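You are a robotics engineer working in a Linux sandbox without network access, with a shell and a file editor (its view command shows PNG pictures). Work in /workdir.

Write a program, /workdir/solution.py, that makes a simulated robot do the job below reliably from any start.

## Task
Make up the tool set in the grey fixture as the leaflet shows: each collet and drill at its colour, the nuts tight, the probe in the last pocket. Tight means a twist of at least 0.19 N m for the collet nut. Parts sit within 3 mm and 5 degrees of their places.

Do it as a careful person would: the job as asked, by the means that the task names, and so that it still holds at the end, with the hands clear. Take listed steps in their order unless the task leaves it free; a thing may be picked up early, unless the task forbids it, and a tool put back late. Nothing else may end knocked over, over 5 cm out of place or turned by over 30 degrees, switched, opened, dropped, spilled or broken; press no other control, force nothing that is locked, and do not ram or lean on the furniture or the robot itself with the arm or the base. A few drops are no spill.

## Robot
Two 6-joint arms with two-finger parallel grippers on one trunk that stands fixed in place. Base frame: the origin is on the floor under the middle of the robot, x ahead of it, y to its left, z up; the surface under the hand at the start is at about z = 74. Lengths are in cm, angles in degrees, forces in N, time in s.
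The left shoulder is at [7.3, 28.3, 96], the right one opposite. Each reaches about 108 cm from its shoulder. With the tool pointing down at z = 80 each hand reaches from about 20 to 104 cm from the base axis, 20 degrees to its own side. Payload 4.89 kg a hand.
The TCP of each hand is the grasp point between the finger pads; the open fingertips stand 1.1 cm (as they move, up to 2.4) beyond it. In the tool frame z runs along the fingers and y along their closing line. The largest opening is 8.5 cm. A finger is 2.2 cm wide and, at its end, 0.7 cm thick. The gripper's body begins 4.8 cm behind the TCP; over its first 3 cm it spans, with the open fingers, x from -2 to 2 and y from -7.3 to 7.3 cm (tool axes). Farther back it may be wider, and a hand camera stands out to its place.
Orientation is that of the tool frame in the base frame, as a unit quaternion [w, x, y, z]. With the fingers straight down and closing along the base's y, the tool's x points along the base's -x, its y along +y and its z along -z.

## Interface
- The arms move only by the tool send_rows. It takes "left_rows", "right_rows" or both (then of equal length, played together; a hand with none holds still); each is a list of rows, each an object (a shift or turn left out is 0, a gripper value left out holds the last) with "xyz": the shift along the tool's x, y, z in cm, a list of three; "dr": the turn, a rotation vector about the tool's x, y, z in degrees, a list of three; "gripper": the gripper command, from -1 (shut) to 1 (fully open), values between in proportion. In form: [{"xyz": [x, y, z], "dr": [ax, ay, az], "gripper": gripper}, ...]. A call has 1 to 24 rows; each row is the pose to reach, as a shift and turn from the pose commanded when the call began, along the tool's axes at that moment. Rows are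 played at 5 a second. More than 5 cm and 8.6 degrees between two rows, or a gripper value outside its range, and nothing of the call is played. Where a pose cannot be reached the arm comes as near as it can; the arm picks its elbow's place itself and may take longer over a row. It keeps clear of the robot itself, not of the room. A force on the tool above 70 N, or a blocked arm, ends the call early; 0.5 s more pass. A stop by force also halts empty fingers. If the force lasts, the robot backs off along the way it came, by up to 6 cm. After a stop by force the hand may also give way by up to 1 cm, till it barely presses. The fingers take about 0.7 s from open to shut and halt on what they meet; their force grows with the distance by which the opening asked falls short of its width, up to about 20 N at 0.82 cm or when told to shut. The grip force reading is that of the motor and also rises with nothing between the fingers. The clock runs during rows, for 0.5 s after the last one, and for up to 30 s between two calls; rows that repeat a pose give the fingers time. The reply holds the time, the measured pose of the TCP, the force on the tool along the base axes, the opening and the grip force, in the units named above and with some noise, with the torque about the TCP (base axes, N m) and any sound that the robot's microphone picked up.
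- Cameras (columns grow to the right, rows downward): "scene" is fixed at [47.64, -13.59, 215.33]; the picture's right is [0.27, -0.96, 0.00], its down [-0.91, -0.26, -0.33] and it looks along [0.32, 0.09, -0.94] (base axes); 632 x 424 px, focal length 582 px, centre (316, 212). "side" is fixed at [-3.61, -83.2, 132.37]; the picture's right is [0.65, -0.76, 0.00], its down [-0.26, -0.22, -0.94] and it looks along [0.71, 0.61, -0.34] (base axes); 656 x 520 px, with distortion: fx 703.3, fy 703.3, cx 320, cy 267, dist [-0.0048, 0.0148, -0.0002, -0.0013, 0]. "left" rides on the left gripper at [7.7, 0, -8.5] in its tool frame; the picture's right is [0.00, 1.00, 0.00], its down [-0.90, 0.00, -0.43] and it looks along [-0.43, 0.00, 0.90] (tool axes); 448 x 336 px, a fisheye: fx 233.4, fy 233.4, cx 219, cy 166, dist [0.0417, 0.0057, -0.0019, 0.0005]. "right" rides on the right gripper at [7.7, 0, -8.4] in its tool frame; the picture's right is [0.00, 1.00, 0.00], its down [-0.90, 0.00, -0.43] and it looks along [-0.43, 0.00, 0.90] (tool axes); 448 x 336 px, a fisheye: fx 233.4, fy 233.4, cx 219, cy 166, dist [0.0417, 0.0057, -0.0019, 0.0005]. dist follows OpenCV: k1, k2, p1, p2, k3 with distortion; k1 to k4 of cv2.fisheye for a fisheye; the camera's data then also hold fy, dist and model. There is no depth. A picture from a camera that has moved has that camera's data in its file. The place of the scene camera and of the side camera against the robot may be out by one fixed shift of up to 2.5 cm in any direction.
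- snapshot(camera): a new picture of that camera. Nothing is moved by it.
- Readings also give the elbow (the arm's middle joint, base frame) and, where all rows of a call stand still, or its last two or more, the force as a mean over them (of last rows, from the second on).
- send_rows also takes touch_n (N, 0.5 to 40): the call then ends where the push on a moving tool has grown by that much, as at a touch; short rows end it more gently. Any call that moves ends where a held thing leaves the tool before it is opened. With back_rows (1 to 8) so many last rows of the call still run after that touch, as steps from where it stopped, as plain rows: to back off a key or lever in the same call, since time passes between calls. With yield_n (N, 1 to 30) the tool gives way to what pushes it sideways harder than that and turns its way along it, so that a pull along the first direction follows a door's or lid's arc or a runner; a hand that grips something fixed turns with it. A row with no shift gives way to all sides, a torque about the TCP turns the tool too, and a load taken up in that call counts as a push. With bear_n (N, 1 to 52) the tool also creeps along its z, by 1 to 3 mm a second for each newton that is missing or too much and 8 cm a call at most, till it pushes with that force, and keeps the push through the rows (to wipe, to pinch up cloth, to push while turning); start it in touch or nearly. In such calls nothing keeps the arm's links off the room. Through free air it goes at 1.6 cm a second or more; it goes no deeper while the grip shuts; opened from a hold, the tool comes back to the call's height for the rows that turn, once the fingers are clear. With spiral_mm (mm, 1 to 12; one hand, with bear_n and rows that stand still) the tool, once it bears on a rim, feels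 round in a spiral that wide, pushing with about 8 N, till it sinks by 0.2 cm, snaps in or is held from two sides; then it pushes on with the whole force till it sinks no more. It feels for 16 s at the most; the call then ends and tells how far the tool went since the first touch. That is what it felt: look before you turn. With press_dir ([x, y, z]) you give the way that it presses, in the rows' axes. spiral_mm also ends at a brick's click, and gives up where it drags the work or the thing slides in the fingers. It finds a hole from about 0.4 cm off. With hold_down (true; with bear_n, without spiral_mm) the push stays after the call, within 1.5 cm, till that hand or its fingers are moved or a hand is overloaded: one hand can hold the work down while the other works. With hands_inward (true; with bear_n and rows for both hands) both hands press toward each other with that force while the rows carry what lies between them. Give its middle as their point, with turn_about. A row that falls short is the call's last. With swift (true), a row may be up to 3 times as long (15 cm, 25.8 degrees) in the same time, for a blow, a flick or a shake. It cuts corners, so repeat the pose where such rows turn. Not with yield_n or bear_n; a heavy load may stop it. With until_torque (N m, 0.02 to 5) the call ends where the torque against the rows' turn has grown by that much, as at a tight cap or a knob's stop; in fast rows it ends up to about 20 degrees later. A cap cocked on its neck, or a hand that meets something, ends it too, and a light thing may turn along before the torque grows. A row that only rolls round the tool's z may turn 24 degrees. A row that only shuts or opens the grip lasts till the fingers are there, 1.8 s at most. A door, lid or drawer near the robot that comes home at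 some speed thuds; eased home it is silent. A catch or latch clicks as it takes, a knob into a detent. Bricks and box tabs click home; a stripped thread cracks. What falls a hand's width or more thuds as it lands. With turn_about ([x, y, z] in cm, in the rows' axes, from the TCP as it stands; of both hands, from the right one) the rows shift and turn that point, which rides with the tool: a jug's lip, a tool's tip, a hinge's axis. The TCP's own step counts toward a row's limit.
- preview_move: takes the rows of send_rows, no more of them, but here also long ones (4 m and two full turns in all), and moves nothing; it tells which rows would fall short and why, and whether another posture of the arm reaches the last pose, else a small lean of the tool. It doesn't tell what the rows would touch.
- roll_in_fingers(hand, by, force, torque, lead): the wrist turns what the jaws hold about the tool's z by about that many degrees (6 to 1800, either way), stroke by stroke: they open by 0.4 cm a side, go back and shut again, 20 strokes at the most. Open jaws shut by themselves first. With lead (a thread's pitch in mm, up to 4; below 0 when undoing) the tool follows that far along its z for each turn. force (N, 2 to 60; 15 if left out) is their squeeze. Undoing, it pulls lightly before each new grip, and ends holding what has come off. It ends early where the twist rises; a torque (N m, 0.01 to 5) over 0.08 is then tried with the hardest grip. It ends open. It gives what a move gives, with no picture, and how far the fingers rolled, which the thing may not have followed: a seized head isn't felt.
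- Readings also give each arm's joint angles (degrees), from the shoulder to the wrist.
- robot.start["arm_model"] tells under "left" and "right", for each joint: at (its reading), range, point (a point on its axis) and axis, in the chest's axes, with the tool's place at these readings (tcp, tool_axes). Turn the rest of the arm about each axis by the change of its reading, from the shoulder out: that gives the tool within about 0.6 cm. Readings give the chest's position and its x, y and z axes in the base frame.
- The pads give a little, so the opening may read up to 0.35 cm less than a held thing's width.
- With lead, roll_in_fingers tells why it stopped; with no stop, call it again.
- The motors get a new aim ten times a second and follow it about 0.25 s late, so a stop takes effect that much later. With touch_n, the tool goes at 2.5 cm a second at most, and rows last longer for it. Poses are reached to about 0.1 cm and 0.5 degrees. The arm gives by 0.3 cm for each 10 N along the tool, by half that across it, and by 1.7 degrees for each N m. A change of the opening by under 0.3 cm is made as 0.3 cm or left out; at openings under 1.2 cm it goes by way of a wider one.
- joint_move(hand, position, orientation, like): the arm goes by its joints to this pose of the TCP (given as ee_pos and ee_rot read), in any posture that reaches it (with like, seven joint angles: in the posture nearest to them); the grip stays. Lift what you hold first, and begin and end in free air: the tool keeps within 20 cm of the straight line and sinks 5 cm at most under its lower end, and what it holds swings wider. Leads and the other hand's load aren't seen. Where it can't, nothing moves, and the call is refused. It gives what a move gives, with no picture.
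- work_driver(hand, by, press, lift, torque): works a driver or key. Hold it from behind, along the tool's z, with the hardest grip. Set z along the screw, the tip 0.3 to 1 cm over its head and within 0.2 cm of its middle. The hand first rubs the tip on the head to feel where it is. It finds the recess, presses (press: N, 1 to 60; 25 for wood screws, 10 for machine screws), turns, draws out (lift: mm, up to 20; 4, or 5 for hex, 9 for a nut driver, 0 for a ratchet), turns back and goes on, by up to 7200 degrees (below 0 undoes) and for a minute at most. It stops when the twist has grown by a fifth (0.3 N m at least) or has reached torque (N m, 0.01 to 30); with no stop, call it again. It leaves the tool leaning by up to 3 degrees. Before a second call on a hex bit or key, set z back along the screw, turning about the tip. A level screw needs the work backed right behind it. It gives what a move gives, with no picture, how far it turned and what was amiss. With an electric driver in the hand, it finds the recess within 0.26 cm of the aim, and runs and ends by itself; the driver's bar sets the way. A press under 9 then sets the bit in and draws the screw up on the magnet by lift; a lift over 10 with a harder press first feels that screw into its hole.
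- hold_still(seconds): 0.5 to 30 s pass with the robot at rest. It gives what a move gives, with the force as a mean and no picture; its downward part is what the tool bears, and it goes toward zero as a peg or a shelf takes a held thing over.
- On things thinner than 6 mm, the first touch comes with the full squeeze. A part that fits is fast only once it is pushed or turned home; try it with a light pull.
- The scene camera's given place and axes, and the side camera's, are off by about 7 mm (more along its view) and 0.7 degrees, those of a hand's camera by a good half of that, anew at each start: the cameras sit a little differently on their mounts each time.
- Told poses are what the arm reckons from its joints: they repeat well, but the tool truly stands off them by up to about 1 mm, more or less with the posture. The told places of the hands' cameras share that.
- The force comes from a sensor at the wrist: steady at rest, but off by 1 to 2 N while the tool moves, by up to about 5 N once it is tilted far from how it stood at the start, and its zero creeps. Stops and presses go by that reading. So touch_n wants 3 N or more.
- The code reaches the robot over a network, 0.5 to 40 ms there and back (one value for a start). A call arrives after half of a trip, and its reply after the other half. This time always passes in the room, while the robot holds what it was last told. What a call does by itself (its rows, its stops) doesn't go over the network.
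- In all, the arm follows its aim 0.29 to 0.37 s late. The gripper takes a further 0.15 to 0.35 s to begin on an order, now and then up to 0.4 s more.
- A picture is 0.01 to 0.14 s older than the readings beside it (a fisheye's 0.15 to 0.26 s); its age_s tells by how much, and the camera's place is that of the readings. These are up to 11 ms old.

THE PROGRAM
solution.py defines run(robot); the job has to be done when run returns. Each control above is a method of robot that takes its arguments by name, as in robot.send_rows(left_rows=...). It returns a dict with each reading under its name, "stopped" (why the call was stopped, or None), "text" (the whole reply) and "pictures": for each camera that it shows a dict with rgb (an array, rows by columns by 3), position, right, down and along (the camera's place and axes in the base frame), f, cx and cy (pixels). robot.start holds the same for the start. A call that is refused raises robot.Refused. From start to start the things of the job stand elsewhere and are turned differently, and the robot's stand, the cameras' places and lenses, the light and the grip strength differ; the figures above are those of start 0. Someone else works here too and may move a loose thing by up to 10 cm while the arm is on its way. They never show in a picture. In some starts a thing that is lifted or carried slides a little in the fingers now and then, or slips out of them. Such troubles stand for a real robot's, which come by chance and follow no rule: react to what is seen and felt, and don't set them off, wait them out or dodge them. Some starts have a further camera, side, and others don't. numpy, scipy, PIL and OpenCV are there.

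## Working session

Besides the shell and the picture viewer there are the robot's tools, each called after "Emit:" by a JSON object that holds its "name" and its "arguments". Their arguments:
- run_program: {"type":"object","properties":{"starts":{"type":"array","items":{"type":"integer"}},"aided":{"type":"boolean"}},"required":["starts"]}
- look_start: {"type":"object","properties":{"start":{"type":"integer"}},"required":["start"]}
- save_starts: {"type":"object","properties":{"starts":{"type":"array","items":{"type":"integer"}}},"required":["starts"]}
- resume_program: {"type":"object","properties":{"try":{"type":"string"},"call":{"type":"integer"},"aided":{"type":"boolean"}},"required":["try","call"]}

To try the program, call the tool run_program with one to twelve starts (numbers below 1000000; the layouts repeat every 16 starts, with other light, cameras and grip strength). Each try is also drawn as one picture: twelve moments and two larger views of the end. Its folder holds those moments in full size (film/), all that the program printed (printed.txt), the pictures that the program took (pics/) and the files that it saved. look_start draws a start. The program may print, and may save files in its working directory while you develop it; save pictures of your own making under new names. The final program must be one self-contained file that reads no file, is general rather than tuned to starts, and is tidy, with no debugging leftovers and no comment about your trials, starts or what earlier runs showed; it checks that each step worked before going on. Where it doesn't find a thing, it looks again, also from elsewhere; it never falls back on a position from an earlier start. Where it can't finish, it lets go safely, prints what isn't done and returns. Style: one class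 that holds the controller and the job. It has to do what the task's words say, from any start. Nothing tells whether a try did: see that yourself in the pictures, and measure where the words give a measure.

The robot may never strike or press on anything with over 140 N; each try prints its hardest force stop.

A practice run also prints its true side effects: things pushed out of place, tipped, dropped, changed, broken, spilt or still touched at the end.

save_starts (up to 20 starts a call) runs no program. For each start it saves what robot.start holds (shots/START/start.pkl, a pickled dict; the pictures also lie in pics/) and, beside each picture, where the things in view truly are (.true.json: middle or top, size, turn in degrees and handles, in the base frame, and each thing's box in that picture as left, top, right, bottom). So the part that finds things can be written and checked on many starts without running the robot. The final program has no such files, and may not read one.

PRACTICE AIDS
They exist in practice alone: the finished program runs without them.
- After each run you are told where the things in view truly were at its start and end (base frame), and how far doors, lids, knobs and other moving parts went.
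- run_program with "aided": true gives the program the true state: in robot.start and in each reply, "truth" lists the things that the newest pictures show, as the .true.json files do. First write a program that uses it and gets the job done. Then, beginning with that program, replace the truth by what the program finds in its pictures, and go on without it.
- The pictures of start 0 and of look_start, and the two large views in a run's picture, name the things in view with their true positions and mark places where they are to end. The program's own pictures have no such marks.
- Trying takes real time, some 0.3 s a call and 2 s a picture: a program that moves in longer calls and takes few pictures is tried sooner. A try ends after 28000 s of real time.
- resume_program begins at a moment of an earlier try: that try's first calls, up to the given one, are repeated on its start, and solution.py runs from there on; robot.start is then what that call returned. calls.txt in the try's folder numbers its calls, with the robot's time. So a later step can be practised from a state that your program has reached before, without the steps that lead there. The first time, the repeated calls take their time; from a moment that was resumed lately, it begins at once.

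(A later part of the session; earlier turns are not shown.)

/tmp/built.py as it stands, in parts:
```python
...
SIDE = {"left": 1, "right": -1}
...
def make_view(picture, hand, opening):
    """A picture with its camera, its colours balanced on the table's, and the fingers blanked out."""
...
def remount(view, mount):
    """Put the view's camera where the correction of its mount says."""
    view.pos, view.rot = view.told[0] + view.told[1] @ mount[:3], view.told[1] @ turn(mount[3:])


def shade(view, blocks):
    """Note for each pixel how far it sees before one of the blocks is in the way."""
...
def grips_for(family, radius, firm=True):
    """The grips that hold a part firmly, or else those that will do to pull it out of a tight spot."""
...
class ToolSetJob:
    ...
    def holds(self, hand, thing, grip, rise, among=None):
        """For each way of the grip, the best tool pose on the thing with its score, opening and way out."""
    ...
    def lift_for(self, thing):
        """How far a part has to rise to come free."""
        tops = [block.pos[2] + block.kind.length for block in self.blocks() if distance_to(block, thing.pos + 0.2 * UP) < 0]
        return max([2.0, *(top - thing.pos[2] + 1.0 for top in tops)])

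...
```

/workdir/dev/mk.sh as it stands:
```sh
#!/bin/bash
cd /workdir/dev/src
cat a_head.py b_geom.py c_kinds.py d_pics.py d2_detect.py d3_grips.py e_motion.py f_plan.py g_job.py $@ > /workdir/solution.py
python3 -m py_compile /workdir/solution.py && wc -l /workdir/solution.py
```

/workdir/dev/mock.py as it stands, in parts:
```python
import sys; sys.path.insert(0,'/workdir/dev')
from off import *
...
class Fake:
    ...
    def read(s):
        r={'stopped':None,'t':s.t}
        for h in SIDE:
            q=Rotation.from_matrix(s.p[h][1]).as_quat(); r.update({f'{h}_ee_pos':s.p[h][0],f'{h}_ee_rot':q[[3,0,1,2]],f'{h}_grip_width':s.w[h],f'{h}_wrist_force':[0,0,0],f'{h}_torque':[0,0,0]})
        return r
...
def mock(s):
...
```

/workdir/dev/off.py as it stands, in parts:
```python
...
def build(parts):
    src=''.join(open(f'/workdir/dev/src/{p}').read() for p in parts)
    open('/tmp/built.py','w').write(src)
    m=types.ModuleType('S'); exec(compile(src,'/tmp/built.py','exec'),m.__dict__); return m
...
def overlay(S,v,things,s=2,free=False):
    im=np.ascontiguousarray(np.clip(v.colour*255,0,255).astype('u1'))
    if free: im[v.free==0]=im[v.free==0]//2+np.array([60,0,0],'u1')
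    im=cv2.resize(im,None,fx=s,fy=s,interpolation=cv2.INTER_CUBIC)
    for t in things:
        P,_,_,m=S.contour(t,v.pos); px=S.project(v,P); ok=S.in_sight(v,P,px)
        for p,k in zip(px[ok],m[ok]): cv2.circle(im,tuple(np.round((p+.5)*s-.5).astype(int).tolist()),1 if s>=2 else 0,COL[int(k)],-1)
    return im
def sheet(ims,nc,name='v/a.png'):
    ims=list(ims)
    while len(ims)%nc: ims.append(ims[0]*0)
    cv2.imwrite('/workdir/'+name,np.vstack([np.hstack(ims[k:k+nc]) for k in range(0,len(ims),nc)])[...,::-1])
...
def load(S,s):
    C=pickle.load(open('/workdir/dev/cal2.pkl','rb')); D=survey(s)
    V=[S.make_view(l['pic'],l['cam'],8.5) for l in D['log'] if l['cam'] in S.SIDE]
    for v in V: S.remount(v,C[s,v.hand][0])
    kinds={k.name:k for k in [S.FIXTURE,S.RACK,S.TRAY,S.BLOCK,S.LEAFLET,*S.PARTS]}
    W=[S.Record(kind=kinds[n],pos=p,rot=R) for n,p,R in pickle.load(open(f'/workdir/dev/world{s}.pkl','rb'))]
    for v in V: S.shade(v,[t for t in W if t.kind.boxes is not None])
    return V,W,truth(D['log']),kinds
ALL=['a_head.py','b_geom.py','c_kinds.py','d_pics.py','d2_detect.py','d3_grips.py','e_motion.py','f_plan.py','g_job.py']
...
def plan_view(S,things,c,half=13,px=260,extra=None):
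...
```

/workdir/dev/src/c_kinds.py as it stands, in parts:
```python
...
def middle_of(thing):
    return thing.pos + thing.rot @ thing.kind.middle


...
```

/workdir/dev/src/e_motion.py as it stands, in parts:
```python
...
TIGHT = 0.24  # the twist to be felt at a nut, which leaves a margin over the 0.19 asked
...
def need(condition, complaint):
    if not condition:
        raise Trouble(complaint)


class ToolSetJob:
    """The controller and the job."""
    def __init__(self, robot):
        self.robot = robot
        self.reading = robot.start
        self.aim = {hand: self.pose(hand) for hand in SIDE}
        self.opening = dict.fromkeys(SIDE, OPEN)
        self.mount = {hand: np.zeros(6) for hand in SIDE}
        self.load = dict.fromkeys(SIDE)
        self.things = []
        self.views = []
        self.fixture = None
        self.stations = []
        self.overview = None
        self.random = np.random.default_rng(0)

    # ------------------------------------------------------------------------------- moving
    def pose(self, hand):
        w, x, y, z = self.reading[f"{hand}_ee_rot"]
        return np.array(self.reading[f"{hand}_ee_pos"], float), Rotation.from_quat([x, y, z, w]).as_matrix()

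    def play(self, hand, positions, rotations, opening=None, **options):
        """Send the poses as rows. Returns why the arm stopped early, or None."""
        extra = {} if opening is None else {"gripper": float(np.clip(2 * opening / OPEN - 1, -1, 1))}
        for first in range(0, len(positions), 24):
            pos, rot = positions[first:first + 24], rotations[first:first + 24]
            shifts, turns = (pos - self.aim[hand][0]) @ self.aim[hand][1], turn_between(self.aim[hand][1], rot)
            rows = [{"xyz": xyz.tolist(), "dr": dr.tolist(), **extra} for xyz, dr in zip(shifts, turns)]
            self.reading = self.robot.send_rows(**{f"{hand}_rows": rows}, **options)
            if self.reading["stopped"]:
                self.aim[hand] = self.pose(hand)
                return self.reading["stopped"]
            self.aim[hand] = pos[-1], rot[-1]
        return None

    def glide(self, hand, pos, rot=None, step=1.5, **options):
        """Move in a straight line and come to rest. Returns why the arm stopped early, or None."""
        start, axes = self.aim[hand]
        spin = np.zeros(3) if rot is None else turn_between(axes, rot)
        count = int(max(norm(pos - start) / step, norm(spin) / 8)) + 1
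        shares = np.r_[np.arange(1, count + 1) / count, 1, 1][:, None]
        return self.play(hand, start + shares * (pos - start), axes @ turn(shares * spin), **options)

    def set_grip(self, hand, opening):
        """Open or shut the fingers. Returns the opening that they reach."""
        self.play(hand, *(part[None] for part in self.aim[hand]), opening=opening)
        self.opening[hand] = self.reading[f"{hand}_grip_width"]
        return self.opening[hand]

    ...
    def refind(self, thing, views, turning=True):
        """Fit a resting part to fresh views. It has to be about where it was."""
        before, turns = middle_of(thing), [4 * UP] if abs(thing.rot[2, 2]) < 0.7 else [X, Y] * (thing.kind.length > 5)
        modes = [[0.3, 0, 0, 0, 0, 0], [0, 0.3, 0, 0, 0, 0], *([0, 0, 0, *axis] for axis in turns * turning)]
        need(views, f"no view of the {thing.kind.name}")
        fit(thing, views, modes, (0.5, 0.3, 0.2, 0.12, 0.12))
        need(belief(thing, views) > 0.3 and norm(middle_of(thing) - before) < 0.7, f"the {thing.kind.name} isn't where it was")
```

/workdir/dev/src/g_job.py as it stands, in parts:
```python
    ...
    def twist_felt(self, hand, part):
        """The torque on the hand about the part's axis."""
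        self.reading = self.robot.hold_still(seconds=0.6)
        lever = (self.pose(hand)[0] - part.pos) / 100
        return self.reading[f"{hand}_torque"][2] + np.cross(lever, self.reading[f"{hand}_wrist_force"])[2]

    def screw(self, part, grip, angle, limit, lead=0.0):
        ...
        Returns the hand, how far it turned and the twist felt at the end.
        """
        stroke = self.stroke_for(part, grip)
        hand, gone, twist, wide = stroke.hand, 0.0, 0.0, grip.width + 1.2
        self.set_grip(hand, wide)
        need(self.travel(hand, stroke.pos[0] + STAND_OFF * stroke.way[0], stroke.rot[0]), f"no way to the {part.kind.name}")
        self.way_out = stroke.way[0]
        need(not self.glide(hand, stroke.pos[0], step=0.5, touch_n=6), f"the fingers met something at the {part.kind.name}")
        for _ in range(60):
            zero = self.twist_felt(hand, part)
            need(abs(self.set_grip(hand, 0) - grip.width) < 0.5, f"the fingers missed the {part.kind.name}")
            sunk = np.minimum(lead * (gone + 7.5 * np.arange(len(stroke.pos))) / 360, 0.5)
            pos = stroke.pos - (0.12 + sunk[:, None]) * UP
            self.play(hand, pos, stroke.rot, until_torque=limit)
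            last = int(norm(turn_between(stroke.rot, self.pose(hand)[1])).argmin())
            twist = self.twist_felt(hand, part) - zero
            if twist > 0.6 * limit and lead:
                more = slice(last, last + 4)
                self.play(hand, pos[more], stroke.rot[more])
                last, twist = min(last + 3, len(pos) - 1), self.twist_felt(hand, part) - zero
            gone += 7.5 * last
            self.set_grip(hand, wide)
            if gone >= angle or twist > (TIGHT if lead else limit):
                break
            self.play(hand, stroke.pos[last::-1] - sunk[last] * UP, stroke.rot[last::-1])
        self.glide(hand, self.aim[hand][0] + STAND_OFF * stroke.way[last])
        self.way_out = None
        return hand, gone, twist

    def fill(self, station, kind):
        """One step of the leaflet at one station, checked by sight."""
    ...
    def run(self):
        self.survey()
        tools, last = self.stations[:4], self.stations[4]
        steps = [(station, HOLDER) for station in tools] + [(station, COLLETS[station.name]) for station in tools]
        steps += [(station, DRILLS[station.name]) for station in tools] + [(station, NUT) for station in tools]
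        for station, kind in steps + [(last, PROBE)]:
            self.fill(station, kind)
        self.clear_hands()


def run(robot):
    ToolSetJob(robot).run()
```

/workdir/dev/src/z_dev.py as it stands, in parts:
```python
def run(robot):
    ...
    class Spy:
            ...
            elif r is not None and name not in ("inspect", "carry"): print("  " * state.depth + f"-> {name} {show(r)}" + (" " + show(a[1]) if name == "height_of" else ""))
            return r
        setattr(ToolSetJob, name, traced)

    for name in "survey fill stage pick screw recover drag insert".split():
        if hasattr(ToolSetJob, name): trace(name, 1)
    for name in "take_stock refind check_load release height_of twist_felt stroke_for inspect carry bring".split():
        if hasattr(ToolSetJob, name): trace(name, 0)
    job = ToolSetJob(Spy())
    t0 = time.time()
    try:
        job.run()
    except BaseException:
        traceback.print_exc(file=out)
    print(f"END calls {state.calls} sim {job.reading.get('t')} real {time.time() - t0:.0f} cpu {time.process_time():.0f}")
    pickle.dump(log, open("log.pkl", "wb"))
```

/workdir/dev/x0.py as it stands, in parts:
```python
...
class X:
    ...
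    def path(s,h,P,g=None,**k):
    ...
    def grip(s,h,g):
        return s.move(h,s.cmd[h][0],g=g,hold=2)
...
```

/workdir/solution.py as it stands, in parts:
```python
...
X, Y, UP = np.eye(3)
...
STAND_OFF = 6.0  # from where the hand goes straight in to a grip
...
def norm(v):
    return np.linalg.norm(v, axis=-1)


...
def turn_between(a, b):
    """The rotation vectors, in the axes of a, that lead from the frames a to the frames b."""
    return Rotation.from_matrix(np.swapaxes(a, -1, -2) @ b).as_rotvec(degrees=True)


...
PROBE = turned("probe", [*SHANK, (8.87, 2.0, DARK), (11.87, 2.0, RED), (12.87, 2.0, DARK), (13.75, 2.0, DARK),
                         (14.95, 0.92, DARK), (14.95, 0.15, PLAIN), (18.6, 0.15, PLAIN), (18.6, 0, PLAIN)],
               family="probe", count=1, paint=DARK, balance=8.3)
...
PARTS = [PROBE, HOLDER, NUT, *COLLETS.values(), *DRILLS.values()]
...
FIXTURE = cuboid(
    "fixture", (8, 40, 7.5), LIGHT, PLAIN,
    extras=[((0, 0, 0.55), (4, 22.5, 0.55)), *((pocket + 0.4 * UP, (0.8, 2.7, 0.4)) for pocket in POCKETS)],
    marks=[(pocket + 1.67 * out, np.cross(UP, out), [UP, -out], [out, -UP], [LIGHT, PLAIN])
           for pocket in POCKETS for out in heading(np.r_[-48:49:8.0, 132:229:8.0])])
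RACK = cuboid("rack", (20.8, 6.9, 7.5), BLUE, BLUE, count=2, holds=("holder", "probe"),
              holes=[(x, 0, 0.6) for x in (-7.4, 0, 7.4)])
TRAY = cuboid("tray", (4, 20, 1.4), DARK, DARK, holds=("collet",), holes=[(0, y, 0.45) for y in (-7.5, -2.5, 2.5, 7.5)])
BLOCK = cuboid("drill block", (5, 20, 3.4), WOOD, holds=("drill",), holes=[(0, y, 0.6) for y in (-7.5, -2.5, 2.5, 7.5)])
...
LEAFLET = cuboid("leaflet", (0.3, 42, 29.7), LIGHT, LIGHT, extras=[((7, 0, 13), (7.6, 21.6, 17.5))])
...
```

```bash
cd /workdir; cat > dev/rd.py <<'E'
import sys,pickle,glob,numpy as np
np.set_printoptions(precision=2,suppress=True,linewidth=200)
L=pickle.load(open(glob.glob(f'/workdir/runs/{sys.argv[1]}*/log.pkl')[0],'rb'))
a,b,h=int(sys.argv[2]),int(sys.argv[3]),sys.argv[4]
for l in L:
    if a<=l['n']<=b:
        r=l['read']; print(l['n'],l['name'][:4],l['args'],np.array(r[h+'_ee_pos']),'F',np.array(r[h+'_wrist_force']),'T',np.array(r[h+'_torque']),'w',r[h+'_grip_width'],r[h+'_grasp_force'],(r.get('stopped') or '')[:20], r.get('sound',''), (r['text'] if len(sys.argv)>5 else ''))
E
python3 dev/rd.py 016 64 77 left; python3 dev/rd.py 016 105 124 left; python3 dev/rd.py 016 116 116 left 1
```

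```text
64 send {'touch_n': 7} [89.37 18.54 84.73] F [-1.2 -0.4 -5.2] T [ 0.01 -0.12  0.15] w 4.59 21.8   
65 send {} [89.37 18.54 84.74] F [-0.9 -0.4 -1. ] T [-0.05 -0.15  0.11] w 6.83 0.1   
66 send {} [85.99 21.13 89.  ] F [-0.8 -0.3 -0.9] T [-0.03 -0.14  0.1 ] w 6.83 0.1   
67 snap {'camera': 'left'} [85.99 21.13 89.  ] F [-0.8 -0.3 -0.9] T [-0.03 -0.14  0.1 ] w 6.83 0.1   
68 send {} [86.   21.12 89.  ] F [-1.1  0.1 -1.3] T [-0.09 -0.19  0.08] w 4.35 0.0   
69 send {} [88.82 15.2  92.7 ] F [-0.5 -1.3  0.7] T [ 0.12 -0.03 -0.01] w 4.35 0.0   
70 send {'touch_n': 6} [89.72 17.54 87.23] F [-0.2 -1.2  0.7] T [0.11 0.01 0.01] w 4.35 0.1   
71 hold {'seconds': 0.6} [89.73 17.54 87.23] F [-0.4 -1.2  0.7] T [ 0.12 -0.01  0.  ] w 4.35 0.0   
72 send {} [89.73 17.53 87.26] F [ 0.3 -1.5  2.1] T [0.12 0.04 0.02] w 3.13 22.0   
73 send {'until_torque': 0.13} [89.93 18.5  87.12] F [ 1.2 -1.6 -0.6] T [-0.23 -0.03  0.4 ] w 3.13 21.6   
74 hold {'seconds': 0.6} [89.93 18.51 87.12] F [ 1.6 -1.9 -0.5] T [-0.22  0.01  0.3 ] w 3.13 22.1   
75 send {} [89.93 18.51 87.12] F [ 0.   1.1 -0.5] T [-0.2  -0.02  0.02] w 4.39 0.0   
76 send {} [89.54 21.   92.55] F [ 0.2  1.  -0.7] T [-0.18  0.02 -0.03] w 4.39 0.1   
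77 snap {'camera': 'left'} [89.54 21.   92.55] F [ 0.2  1.  -0.7] T [-0.18  0.02 -0.03] w 4.39 0.1   
105 send {} [ 51.85  67.76 110.29] F [ 0.5 -0.1  0.3] T [-0.01  0.07  0.  ] w 4.39 0.0   
106 send {} [88.06  7.57 92.37] F [-0.3 -0.8  0.7] T [0.06 0.   0.01] w 4.39 0.0   
107 send {'touch_n': 6} [89.67  9.57 87.22] F [-0.1 -1.2  0.5] T [0.12 0.02 0.02] w 4.39 0.1   
108 hold {'seconds': 0.6} [89.66  9.57 87.22] F [-0.2 -1.3  0.6] T [0.12 0.01 0.04] w 4.39 0.1   
109 send {} [89.65  9.58 87.23] F [-0.7 -1.   0.8] T [0.16 0.04 0.05] w 3.13 21.4   
110 send {'until_torque': 0.13} [90.14 10.54 87.09] F [ 0.5  1.1 -0.2] T [-0.16  0.05 -0.01] w 3.13 21.8   
111 hold {'seconds': 0.6} [90.14 10.53 87.13] F [ 0.6  1.1 -0.5] T [-0.18  0.06 -0.02] w 3.13 22.6   
112 send {} [90.03 10.55 87.15] F [ 0.5  1.1 -0.3] T [-0.18  0.04 -0.02] w 4.35 0.1   
113 send {} [89.65  9.59 87.25] F [-0.1 -1.1  0.1] T [0.12 0.02 0.01] w 4.35 0.1   
114 hold {'seconds': 0.6} [89.65  9.58 87.26] F [ 0.  -1.   0.1] T [0.11 0.03 0.02] w 4.35 0.1   
115 send {} [89.64  9.58 87.27] F [-0.7 -1.   0.9] T [ 0.17  0.07 -0.02] w 3.13 22.2   
116 send {'until_torque': 0.13} [89.64  9.57 87.21] F [ 1.  -2.3  0.7] T [ 0.12 -0.01 -0.15] w 3.16 22.2 stopped in row 3 (le  
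117 hold {'seconds': 0.6} [89.63  9.56 87.21] F [ 0.3 -1.8  0.1] T [ 0.12 -0.01 -0.14] w 3.16 21.5   
118 send {} [89.64  9.57 87.24] F [-0.1 -1.2  0.2] T [0.14 0.02 0.04] w 4.35 0.2   
119 send {} [89.67  9.56 87.27] F [-0.4 -1.1  0.1] T [ 0.12 -0.01  0.01] w 4.35 0.1   
120 hold {'seconds': 0.6} [89.67  9.57 87.25] F [-0.3 -1.2  0.4] T [0.12 0.01 0.01] w 4.35 0.0   
121 send {} [89.66  9.57 87.26] F [ 0.1 -1.   0.2] T [ 0.11 -0.07  0.01] w 3.16 21.6   
122 send {'until_torque': 0.13} [89.63  9.57 87.14] F [ 1.  -2.9  0.4] T [ 0.15  0.03 -0.16] w 3.16 22.1 stopped in row 4 (le  
123 hold {'seconds': 0.6} [89.63  9.57 87.15] F [-0.7 -3.2  0.4] T [ 0.09  0.02 -0.16] w 3.16 21.6   
124 send {} [89.7   9.61 87.18] F [-0.5 -1.1  0.1] T [ 0.14 -0.02  0.01] w 4.35 0.0   
116 send {'until_torque': 0.13} [89.64  9.57 87.21] F [ 1.  -2.3  0.7] T [ 0.12 -0.01 -0.15] w 3.16 22.2 stopped in row 3 (le  t: 280.0
left_ee_pos: [89.64, 9.57, 87.21]
left_ee_rot: [0.198, -0.41, 0.885, 0.094]
left_wrist_force: [1.0, -2.3, 0.7]
left_torque: [0.12, -0.01, -0.15]
left_grip_width: 3.16
left_grasp_force: 22.2
left_joint angles: [18.8, 62.5, 0.0, 39.6, 111.7, 113.5, 66.5]
left_elbow: [41.4, 29.21, 115.58]
right_ee_pos: [52.51, -68.11, 110.18]
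right_ee_rot: [-0.002, 0.256, 0.967, 0.001]
right_wrist_force: [0.4, 0.5, 0.2]
right_torque: [-0.08, 0.04, -0.02]
right_grip_width: 6.83
right_grasp_force: 0.0
right_joint angles: [-43.9, 3.6, 0.0, 92.2, 95.7, 90.0, -14.2]
right_elbow: [8.41, -43.31, 138.4]
left joints allow a turn about the tool's z of: [240.0, -100.0]
chest position: [0.04, -0.01, 95.99]
chest axes: [[1.0, 0.0003, -0.0004], [-0.0003, 1.0, 0.0002], [0.0004, -0.0002, 1.0]]
stopped in row 3 (left hand): the torque grew by the amount asked; the commanded pose is now the measured one
```

```bash
cd /workdir; export OMP_NUM_THREADS=1; cat > dev/hard.py <<'E'
import sys; sys.path.insert(0,'/workdir/dev')
from mock import *
ims=[]; H=[]
for s in range(16):
    J,R,st=mock(s)
    for t in J.things:
        if t.kind.length>12 and t.kind.boxes is None:
            best=max(J.holds(h,t,g,J.lift_for(t)).score.max() for h in SIDE for g in grips_for(t.kind.family,t.kind.radius))
            if best<0.75:
                im=plan_view(S,J.things,middle_of(t),15,240)
                cv2.putText(im,f'{s} {t.kind.name[0]} {middle_of(t)[:2].round()} t{np.degrees(np.arccos(t.rot[2,2])):.0f} {best:.1f}',(3,14),0,.42,(200,0,0),1)
                ims.append(im); H.append((s,[i for i,o in enumerate(J.things) if o is t][0]))
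sheet(ims,6); print(H)
E
python3 dev/hard.py
```

```text
[(0, 6), (0, 9), (0, 15), (1, 16), (2, 16), (3, 6), (3, 11), (3, 17), (4, 7), (4, 10), (5, 9), (7, 9), (7, 15), (7, 17), (9, 9), (10, 15), (11, 11), (12, 11), (13, 9), (13, 10), (14, 10), (15, 6), (15, 10)]
```

View /workdir/v/a.png

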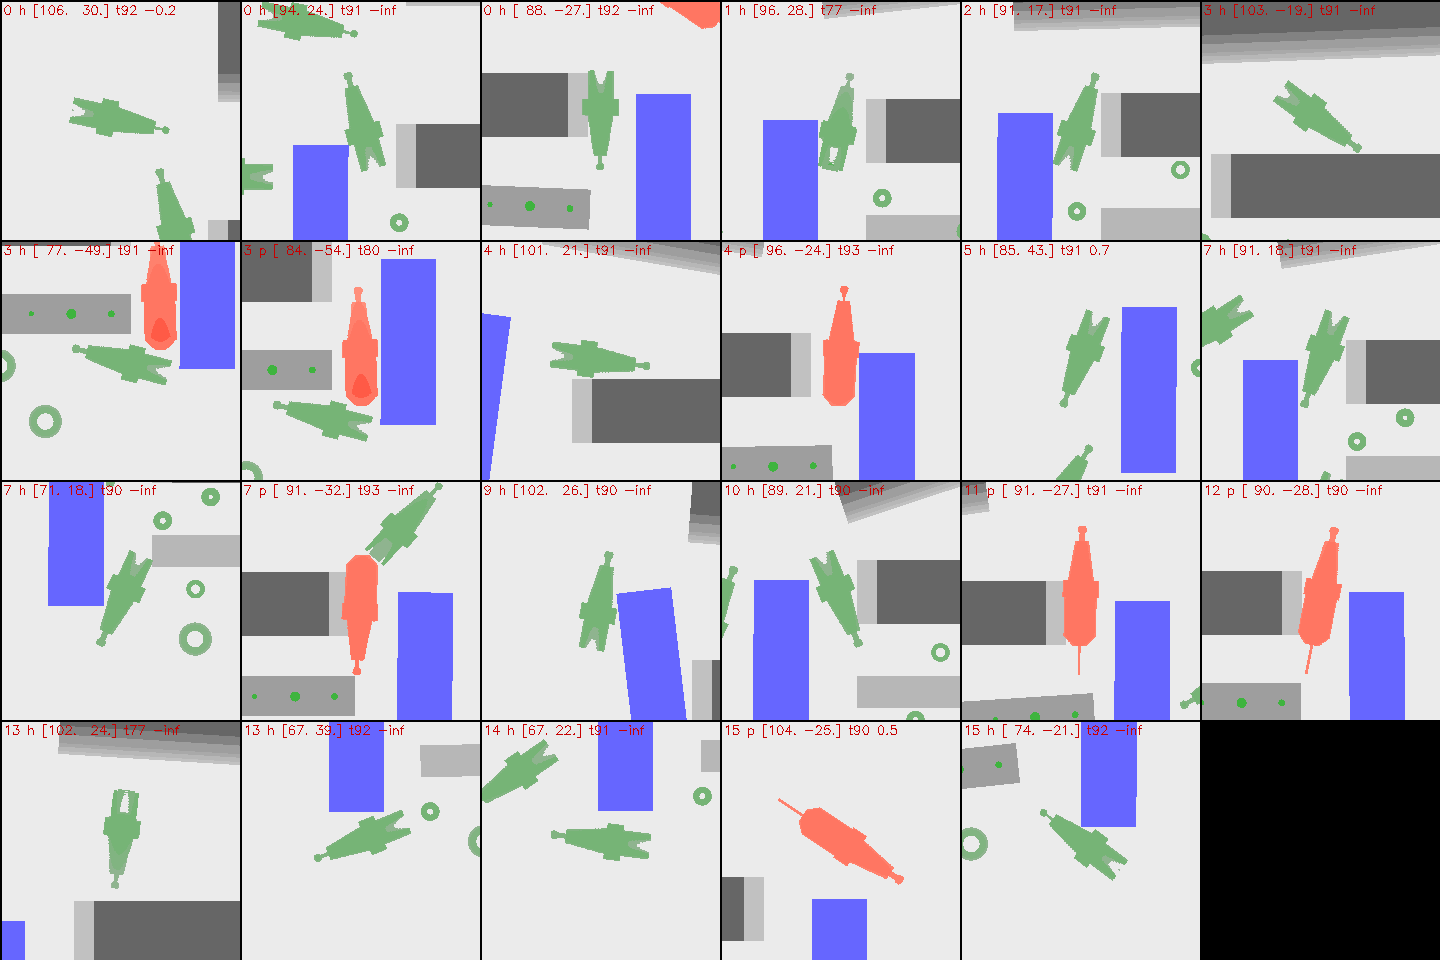

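```bash
cd /workdir; python3 - <<'E'
import re
p='dev/src/e_motion.py'; s=open(p).read()
s=s.replace("[X, Y] * (thing.kind.length > 5)","[X, Y] * int(thing.kind.length > 5)")
s=s.replace("        self.overview = None\n","        self.overview = None\n        self.way_out = None\n")
s=s.replace("        return None\n\n\n    def look_around","        return None\n\n    def look_around")
open(p,'w').write(s)
p='dev/src/g_job.py'; s=open(p).read()
a=s.index("        for _ in range(60):\n            zero"); b=s.index("        self.glide(hand, self.aim[hand][0] + STAND_OFF * stroke.way[last])")
s=s[:a]+'''        for _ in range(60):
            need(abs(self.set_grip(hand, 0) - grip.width) < 0.5, f"the fingers missed the {part.kind.name}")
            sunk = np.minimum(lead * (gone + 7.5 * np.arange(len(stroke.pos))) / 360, 0.5)
            pos = stroke.pos - (0.12 + sunk[:, None]) * UP
            resisted = self.play(hand, pos, stroke.rot, until_torque=limit)
            last = int(norm(turn_between(stroke.rot, self.pose(hand)[1])).argmin())
            if resisted and lead:
                self.play(hand, pos[last:last + 5], stroke.rot[last:last + 5])
                last = min(last + 4, len(pos) - 1)
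            twist = self.twist_felt(hand, part)
            self.set_grip(hand, wide)
            gone, twist = gone + 7.5 * last, twist - self.twist_felt(hand, part)
            if gone >= angle or (twist > TIGHT if lead else resisted or twist > limit):
                break
            self.play(hand, stroke.pos[last::-1] - sunk[last] * UP, stroke.rot[last::-1])
'''+s[b:]
s=s.replace('''        for station, kind in steps + [(last, PROBE)]:
            self.fill(station, kind)
''','''        for station, kind in steps + [(last, PROBE)]:
            if not any(part.kind is kind for part in station.parts):
                self.fill(station, kind)
''')
open(p,'w').write(s)
p='dev/src/z_dev.py'; s=open(p).read()
s=s.replace('''    job = ToolSetJob(Spy())
''','''    job = ToolSetJob(Spy())
    kinds = {id(k): i for i, k in enumerate([FIXTURE, RACK, TRAY, BLOCK, LEAFLET, *PARTS])}
    class Out(pickle.Pickler):
        def persistent_id(s, o): return kinds.get(id(o))
    class In(pickle.Unpickler):
        def persistent_load(s, i): return [FIXTURE, RACK, TRAY, BLOCK, LEAFLET, *PARTS][i]
    def saving(plain):
        def call(*a):
            d = {k: v for k, v in vars(job).items() if k not in ("robot", "views", "overview", "fill", "survey", "free") and not callable(v)}
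            d["reading"] = {k: v for k, v in job.reading.items() if k not in ("pictures",)}
            d["overview"] = Record(corner=job.overview.corner, shape=job.overview.shape, table=np.uint8(job.overview.table))
            Out(open(f"state{state.calls}.pkl", "wb")).dump(d)
            return plain(*a)
        return call
    job.fill = saving(job.fill)
    if hasattr(job, "free"): job.free = saving(job.free)
    if RESUME:
        import io, zlib, base64
        vars(job).update(In(io.BytesIO(zlib.decompress(base64.b64decode(RESUME[1])))).load()); state.calls = RESUME[0]
        plain_survey = job.survey
        def once(): job.survey = plain_survey
        job.survey = once
''')
s=s.replace("\n\ndef run(robot):\n    import sys","\n\nRESUME = None\n\n\ndef run(robot):\n    import sys")
open(p,'w').write(s)
E
cat > dev/res.py <<'E'
# usage: res.py RUN CALL  -> dev build that starts from the saved state
import sys,glob,zlib,base64,os
os.system('/workdir/dev/mk.sh z_dev.py')
f=glob.glob(f'/workdir/runs/{sys.argv[1]}*/state{sys.argv[2]}.pkl')[0]
s=open('/workdir/solution.py').read().replace('RESUME = None',f'RESUME = ({sys.argv[2]}, {base64.b64encode(zlib.compress(open(f,"rb").read()))!r})')
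open('/workdir/solution.py','w').write(s); print(f)
E
dev/mk.sh z_dev.py
```

```text
1408 /workdir/solution.py
```

Emit:
{"name": "run_program", "arguments": {"starts": [5,8,6], "aided": true}}

```text
start 5: the program ran to its end; ended at 424 s after 186 calls; force stops 0; side effects: none; picture: runs/017_start5/film.png
truly, at the start (base frame, cm): collet holder middle [64.8, 28.9, 76.2], turned -73.0 degrees; red-topped collet middle [82.0, 13.0, 75.7], turned 36.0 degrees; red-banded drill middle [78.1, -9.1, 79.0], turned -91.0 degrees; collet holder middle [84.8, 42.6, 76.2], turned -20.0 degrees; blue-topped collet middle [83.8, 27.6, 75.7], turned -83.0 degrees; blue-banded drill middle [77.8, -19.1, 79.2], turned -91.0 degrees; collet holder middle [68.7, 44.6, 76.2], turned 148.0 degrees; green-topped collet middle [77.2, 1.5, 75.1], turned -7.0 degrees; green-banded drill middle [78.2, -4.1, 79.5], turned -91.0 degrees; collet holder middle [75.7, -44.8, 76.2], turned -177.0 degrees; yellow-topped collet middle [71.7, 22.8, 75.7], turned -3.0 degrees; yellow-banded drill middle [78.0, -14.1, 79.7], turned -91.0 degrees; setting probe middle [103.7, -32.7, 76.1], turned 52.0 degrees; collet nut middle [70.1, 12.3, 75.1], turned -112.0 degrees; collet nut middle [66.4, 4.5, 75.1], turned -39.0 degrees; collet nut middle [66.7, -3.0, 75.1], turned -70.0 degrees
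truly, at the end (base frame, cm): collet holder middle [90.0, 10.0, 81.0], turned -91.0 degrees; red-topped collet middle [82.0, 13.0, 75.7], turned 36.0 degrees; red-banded drill middle [78.1, -9.1, 79.0], turned -91.0 degrees; collet holder middle [80.2, 46.2, 76.2], turned -20.0 degrees; blue-topped collet middle [83.8, 27.6, 75.7], turned -83.0 degrees; blue-banded drill middle [77.8, -19.1, 79.2], turned -91.0 degrees; collet holder middle [90.0, 18.0, 81.0], turned -92.0 degrees; green-topped collet middle [77.2, 1.5, 75.1], turned -7.0 degrees; green-banded drill middle [78.2, -4.1, 79.5], turned -91.0 degrees; collet holder middle [90.0, 2.0, 81.0], turned -89.0 degrees; yellow-topped collet middle [71.7, 22.8, 75.7], turned -3.0 degrees; yellow-banded drill middle [78.0, -14.1, 79.7], turned -91.0 degrees; setting probe middle [103.7, -32.7, 76.1], turned 52.0 degrees; collet nut middle [70.1, 12.3, 75.1], turned -112.0 degrees; collet nut middle [66.4, 4.5, 75.1], turned -39.0 degrees; collet nut middle [66.7, -3.0, 75.1], turned -70.0 degrees

start 8: the program ran to its end; ended at 129 s after 55 calls; force stops 0; side effects: none; picture: runs/017_start8/film.png
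truly, at the start (base frame, cm): collet holder middle [77.4, 34.1, 80.5], turned 154.0 degrees; red-topped collet middle [75.2, -4.0, 75.7], turned 130.0 degrees; red-banded drill middle [77.4, -15.1, 79.0], turned -99.0 degrees; collet holder middle [65.2, 30.8, 76.2], turned -81.0 degrees; blue-topped collet middle [84.1, 22.2, 75.7], turned 71.0 degrees; blue-banded drill middle [75.9, -25.0, 79.2], turned -99.0 degrees; collet holder middle [100.3, 26.3, 76.2], turned -77.0 degrees; green-topped collet middle [82.5, 0.5, 75.7], turned -175.0 degrees; green-banded drill middle [78.1, -10.1, 79.5], turned -99.0 degrees; collet holder middle [98.5, -34.3, 76.2], turned -49.0 degrees; yellow-topped collet middle [79.0, 22.3, 75.7], turned 150.0 degrees; yellow-banded drill middle [76.6, -20.0, 79.7], turned -99.0 degrees; setting probe middle [80.6, -33.1, 83.9], turned -73.0 degrees; collet nut middle [63.8, 10.8, 75.1], turned -162.0 degrees; collet nut middle [66.3, 2.8, 75.1], turned 63.0 degrees; collet nut middle [68.5, -4.9, 75.1], turned 120.0 degrees
truly, at the end (base frame, cm): collet holder middle [77.4, 34.1, 80.5], turned 154.0 degrees; red-topped collet middle [75.2, -4.0, 75.7], turned 130.0 degrees; red-banded drill middle [77.4, -15.1, 79.0], turned -99.0 degrees; collet holder middle [65.2, 30.8, 76.2], turned -81.0 degrees; blue-topped collet middle [84.1, 22.2, 75.7], turned 71.0 degrees; blue-banded drill middle [75.9, -25.0, 79.2], turned -99.0 degrees; collet holder middle [100.3, 26.3, 76.2], turned -77.0 degrees; green-topped collet middle [82.5, 0.5, 75.7], turned -175.0 degrees; green-banded drill middle [78.1, -10.1, 79.5], turned -99.0 degrees; collet holder middle [98.5, -34.3, 76.2], turned -49.0 degrees; yellow-topped collet middle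 [79.0, 22.3, 75.7], turned 150.0 degrees; yellow-banded drill middle [76.6, -20.0, 79.7], turned -99.0 degrees; setting probe middle [80.6, -33.1, 83.9], turned -73.0 degrees; collet nut middle [63.8, 10.8, 75.1], turned -162.0 degrees; collet nut middle [66.3, 2.8, 75.1], turned 63.0 degrees; collet nut middle [68.5, -4.9, 75.1], turned 120.0 degrees

start 6: the program ran to its end; ended at 210 s after 93 calls; force stops 0; side effects: tool holder2 is still touched; picture: runs/017_start6/film.png
truly, at the start (base frame, cm): collet holder middle [69.4, 41.5, 76.2], turned 61.0 degrees; red-topped collet middle [80.9, 3.6, 75.7], turned 12.0 degrees; red-banded drill middle [77.8, -14.2, 79.0], turned -102.0 degrees; collet holder middle [101.8, 39.1, 76.2], turned -26.0 degrees; blue-topped collet middle [81.8, 17.5, 75.7], turned 104.0 degrees; blue-banded drill middle [75.7, -24.0, 79.2], turned -102.0 degrees; collet holder middle [82.4, 38.1, 76.0], turned 177.0 degrees; green-topped collet middle [75.2, 3.6, 76.2], turned -92.0 degrees; green-banded drill middle [78.9, -9.3, 79.5], turned -102.0 degrees; collet holder middle [71.1, -44.5, 76.2], turned 36.0 degrees; yellow-topped collet middle [70.9, 14.0, 75.1], turned -71.0 degrees; yellow-banded drill middle [76.8, -19.1, 79.7], turned -102.0 degrees; setting probe middle [95.8, -28.1, 76.2], turned 61.0 degrees; collet nut middle [66.3, 11.7, 75.1], turned -23.0 degrees; collet nut middle [66.2, 3.4, 75.1], turned 111.0 degrees; collet nut middle [65.5, -6.7, 75.1], turned 43.0 degrees
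truly, at the end (base frame, cm): collet holder middle [90.0, 13.0, 81.0], turned -88.0 degrees; red-topped collet middle [80.9, 3.6, 75.7], turned 12.0 degrees; red-banded drill middle [77.8, -14.2, 79.0], turned -102.0 degrees; collet holder middle [101.8, 39.1, 76.2], turned -26.0 degrees; blue-topped collet middle [81.8, 17.5, 75.7], turned 104.0 degrees; blue-banded drill middle [75.7, -24.0, 79.2], turned -102.0 degrees; collet holder middle [82.3, 38.1, 78.0], turned 177.0 degrees; green-topped collet middle [75.2, 3.6, 76.2], turned -92.0 degrees; green-banded drill middle [78.9, -9.3, 79.5], turned -102.0 degrees; collet holder middle [71.1, -44.5, 76.2], turned 36.0 degrees; yellow-topped collet middle [70.9, 14.0, 75.1], turned -71.0 degrees; yellow-banded drill middle [76.8, -19.1, 79.7], turned -102.0 degrees; setting probe middle [95.8, -28.1, 76.2], turned 61.0 degrees; collet nut middle [66.3, 11.7, 75.1], turned -23.0 degrees; collet nut middle [66.2, 3.4, 75.1], turned 111.0 degrees; collet nut middle [65.5, -6.7, 75.1], turned 43.0 degrees
```

```bash
cd /workdir; for s in 5 8 6; do echo "== $s"; grep -v '^  File\|^    [a-z~^]* *[a-z_.]*(\|~~\|^    try' runs/017_start$s/out.txt | tail -n +23 | cut -c1-190 | tail -22; done; head -24 runs/017_start8/out.txt; head -24 runs/017_start6/out.txt
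```

```text
== 5
    #162 stopped: stopped in row 6 (left hand): the torque grew by the amount asked; the commanded pose is now the measured one
    -> twist_felt 0.11
    -> twist_felt 0.13
  -> screw [left,30.00,-0.01]
  -> height_of [0.66,0.54] holder[89.98  2.01 81.66]t0 err[-0.02  0.11 -0.04]t0
  #167 t389 screw holder[89.98  2.01 81.66]t0 err[-0.02  0.11 -0.04]t0 _ 190 0.13
    -> stroke_for stroke(left 20 z[ 0.41  0.41 -0.82] cam-0.6)
    #172 stopped: stopped in row 7 (left hand): the torque grew by the amount asked; the commanded pose is now the measured one
    -> twist_felt 0.10
    -> twist_felt 0.11
  -> screw [left,37.50,-0.01]
  -> height_of [-0.07,0.60] holder[89.98  2.01 80.93]t0 err[-0.02  0.01 -0.07]t0
#177 t405 fill yellow holder
  #177 t405 stage [holder[84.7  42.57 76.29]t91 err[-0.1  -0.03  0.09]t90] holder[89.99 -5.99 81.8 ]t0 err[-0.01 -7.99  0.8 ]t0 7.90
    refind holder[84.6  42.56 76.29]t91 err[-0.2  -0.04  0.09]t90 b0.65 n2
    #183 t418 pick plan(left holder[84.6  42.56 76.29]t91 err[-0.2  -0.04  0.09]t90 z[-0.14 -0.36 -0.92] cam-0.0 w4.6 o6.8 s1.30) [_,_]
      #186 TROUBLE in refind: the holder isn't where it was
Traceback (most recent call last):
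<run_path>.Trouble: the holder isn't where it was
END calls 186 sim 423.6 real 186 cpu 51
== 8
    red drill[ 77.38 -14.99  79.01]t2 err[-0.02  0.11  0.01]t0 b0.78
    blue drill[ 75.97 -24.86  79.26]t2 err[0.07 0.14 0.06]t0 b0.62
#45 t98 fill red holder
  refind holder[77.4  34.08 80.18]t10 err[ 0.   -0.02 -0.32]t10 b0.41 n2
  #51 t117 pick plan(left holder[77.4  34.08 80.18]t10 err[ 0.   -0.02 -0.32]t10 z[ 0.18 -0.79 -0.58] cam-0.8 w4.6 o6.8 s2.76) [_,_]
    #55 TROUBLE in refind: the holder isn't where it was
Traceback (most recent call last):
<run_path>.Trouble: the holder isn't where it was
END calls 55 sim 129.5 real 87 cpu 45
== 6
  -> bring [holder[89.99 12.98 81.8 ]t0 err[ 0.09 -0.02  0.1 ]t0,left]
  -> height_of [0.59,0.48] holder[89.99 12.98 81.59]t0 err[ 0.09 -0.02 -0.11]t0
  #68 t153 screw holder[89.99 12.98 81.59]t0 err[ 0.09 -0.02 -0.11]t0 _ 190 0.13
    -> stroke_for stroke(left 21 z[ 0.21  0.37 -0.91] cam-0.4)
    #73 stopped: stopped in row 21 (left hand): the torque grew by the amount asked; the commanded pose is now the measured one
    -> twist_felt -0.07
    -> twist_felt 0.01
  -> screw [left,142.50,-0.08]
  -> height_of [-0.15,0.46] holder[89.99 12.98 80.85]t0 err[-0.01 -0.02 -0.15]t0
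  -> height_of [-0.14,0.46] holder[89.99 12.98 80.86]t0 err[-0.01 -0.02 -0.14]t0
#79 t178 fill blue holder
  refind holder[82.27 38.15 76.06]t78 err[-0.13  0.05  0.06]t75 b0.57 n2
  #85 t192 pick plan(left holder[82.27 38.15 76.06]t78 err[-0.13  0.05  0.06]t75 z[ 0.18  0.27 -0.95] cam0.3 w4.6 o6.8 s2.19) [_,_]
    refind holder[82.41 38.16 76.06]t78 err[0.01 0.06 0.06]t75 b0.60 n1
    refind holder[82.3  38.16 76.06]t78 err[-0.1   0.06  0.06]t75 b0.56 n3
  #93 TROUBLE in carry: no way with the holder
Traceback (most recent call last):
<run_path>.Trouble: no way with the holder
END calls 93 sim 209.5 real 123 cpu 45
#0 t0 survey 
    fixture[90.   -2.97 81.5 ]t0 b0.00
    drill block[ 77.   -17.46  77.4 ]t0 b0.83
    tray[77.53  9.54 75.4 ]t0 b0.98
    rack[81.02 29.   81.5 ]t0 b0.64
    rack[ 73.38 -33.71  81.5 ]t0 b0.64
    leaflet[114.74  -3.92 100.08]t29 b0.00
    holder[ 98.43 -34.14  76.29]t91 err[-0.07  0.16  0.09]t90 b0.82
    holder[100.38  26.43  76.26]t90 err[0.08 0.13 0.06]t90 b0.82
    holder[65.19 30.86 76.28]t91 err[-0.01  0.06  0.08]t90 b0.71
    probe[ 80.62 -33.1   83.9 ]t0 err[0.02 0.   0.  ]t0 b0.63
    nut[68.54 -4.85 75.12]t0 err[0.04 0.05 0.02]t0 b0.92
    nut[ 67.42 -12.63  75.12]t0 err[-1.08 -7.73  0.02]t0 b0.92
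    nut[66.36  2.78 75.12]t0 err[ 0.06 -0.02  0.02]t0 b0.88
    green collet[82.39  0.52 75.75]t0 err[-0.11  0.02  0.05]t0 b0.90
    blue collet[84.08 22.17 75.75]t0 err[-0.02 -0.03  0.05]t0 b0.89
    nut[63.77 10.83 75.12]t0 err[-0.03  0.03  0.02]t0 b0.79
    holder[77.34 34.15 80.18]t10 err[-0.06  0.05 -0.32]t10 b0.54
    red collet[75.17 -3.94 75.75]t0 err[-0.03  0.06  0.05]t0 b0.75
    yellow collet[78.94 22.32 75.75]t0 err[-0.06  0.02  0.05]t0 b0.59
    yellow drill[ 76.62 -19.92  79.76]t1 err[0.02 0.08 0.06]t0 b0.69
    green drill[ 78.13 -10.04  79.51]t2 err[0.03 0.06 0.01]t0 b0.70
    red drill[ 77.38 -14.99  79.01]t2 err[-0.02  0.11  0.01]t0 b0.78
    blue drill[ 75.97 -24.86  79.26]t2 err[0.07 0.14 0.06]t0 b0.62
#0 t0 survey 
    fixture[89.98 -3.02 81.5 ]t0 b0.00
    rack[ 81.06 -35.01  81.5 ]t0 b0.78
    rack[80.37 27.8  81.5 ]t0 b0.78
    drill block[ 77.31 -16.65  77.4 ]t0 b0.87
    tray[75.44 11.13 75.4 ]t0 b0.90
    leaflet[118.57 -11.49 100.08]t29 b0.00
    holder[ 71.11 -44.53  76.29]t91 err[ 0.01 -0.03  0.09]t90 b0.79
    holder[101.76  39.09  76.29]t91 err[-0.04 -0.01  0.09]t90 b0.79
    holder[69.39 41.37 76.32]t92 err[-0.01 -0.13  0.12]t90 b0.75
    holder[82.39 38.11 76.06]t78 err[-0.01  0.01  0.06]t75 b0.71
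    probe[ 95.53 -27.95  76.35]t95 err[-0.27  0.15  0.15]t94 b0.63
    nut[ 67.64 -15.5   75.12]t0 err[ 2.14 -8.8   0.02]t0 b0.92
    nut[66.16  3.39 75.12]t0 err[-0.04 -0.01  0.02]t0 b0.91
    nut[65.52 -6.69 75.12]t0 err[0.02 0.01 0.02]t0 b0.89
    blue collet[81.77 17.5  75.75]t0 err[-0.03  0.    0.05]t0 b0.90
    nut[66.3  11.75 75.12]t0 err[-0.    0.05  0.02]t0 b0.88
    green collet[75.19  3.73 76.2 ]t0 err[-0.01  0.13 -0.  ]t0 b0.87
    red collet[80.88  3.55 75.75]t0 err[-0.02 -0.05  0.05]t0 b0.78
    yellow collet[70.93 13.99 75.29]t94 err[ 0.03 -0.01  0.19]t83 b0.76
    green drill[79.03 -9.22 79.52]t3 err[0.13 0.08 0.02]t0 b0.77
    yellow drill[ 76.84 -19.05  79.76]t1 err[0.04 0.05 0.06]t0 b0.72
    red drill[ 77.94 -14.15  79.01]t2 err[0.14 0.05 0.01]t0 b0.80
    blue drill[ 75.8  -23.95  79.26]t1 err[0.1  0.05 0.06]t0 b0.64
```

```bash
cd /workdir; cat > dev/pic.py <<'E'
# pic.py RUNDIR n1 n2 ... : snapshots with the believed things drawn in
import sys; sys.path.insert(0,'/workdir/dev')
from off import *
S=build(ALL); globals().update({k:v for k,v in vars(S).items() if not k.startswith('__')})
KINDS={k.name:k for k in [FIXTURE,RACK,TRAY,BLOCK,LEAFLET,*PARTS]}
def logof(run): return pickle.load(open(glob.glob(f'/workdir/runs/{run}*/log.pkl')[0],'rb'))
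def un(t): return Record(kind=KINDS[t[0]],pos=t[1],rot=t[2]) if t and t[0] in KINDS else None
def viewof(l):
    pic=dict(l['pic']); pic['rgb']=cv2.imdecode(pic['rgb'],-1); h=l['args']['camera']
    v=make_view(pic,h,l['read'][h+'_grip_width']); remount(v,l['mount'][h])
    v.things=[un(t) for t in l['things'] if un(t)]; shade(v,[t for t in v.things if t.kind.boxes is not None])
    v.load=None
    if l['load'][h]:
        w,x,y,z=l['read'][h+'_ee_rot']; R=Rotation.from_quat([x,y,z,w]).as_matrix(); t=un(l['load'][h])
        v.load=Record(kind=t.kind,pos=l['read'][h+'_ee_pos']+R@t.pos,rot=R@t.rot)
    return v
if __name__=='__main__':
    L=logof(sys.argv[1]); ims=[]
    P=[l for l in L if 'pic' in l and l['args']['camera']!='scene']
    if len(sys.argv)<3: print([(l['n'],l['by'][-4:-1]) for l in P[16:]]); sys.exit()
    for n in sys.argv[2:]:
        l=[l for l in P if l['n']==abs(int(n))][0]; v=viewof(l)
        ims.append(overlay(S,v,(v.things+[v.load]*bool(v.load))*(int(n)>0),2 if len(sys.argv)<7 else 1))
    sheet(ims,min(len(ims),2 if len(sys.argv)<7 else 3))
E
python3 dev/pic.py 017_start8; python3 dev/pic.py 017_start8 49 51 55 -55
```

```text
[(41, ['take_stock', 'look_around', 'look']), (43, ['take_stock', 'look_around', 'look']), (45, ['take_stock', 'look_around', 'look']), (49, ['inspect', 'look_around', 'look']), (51, ['inspect', 'look_around', 'look']), (55, ['fill', 'bring', 'pick'])]
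```

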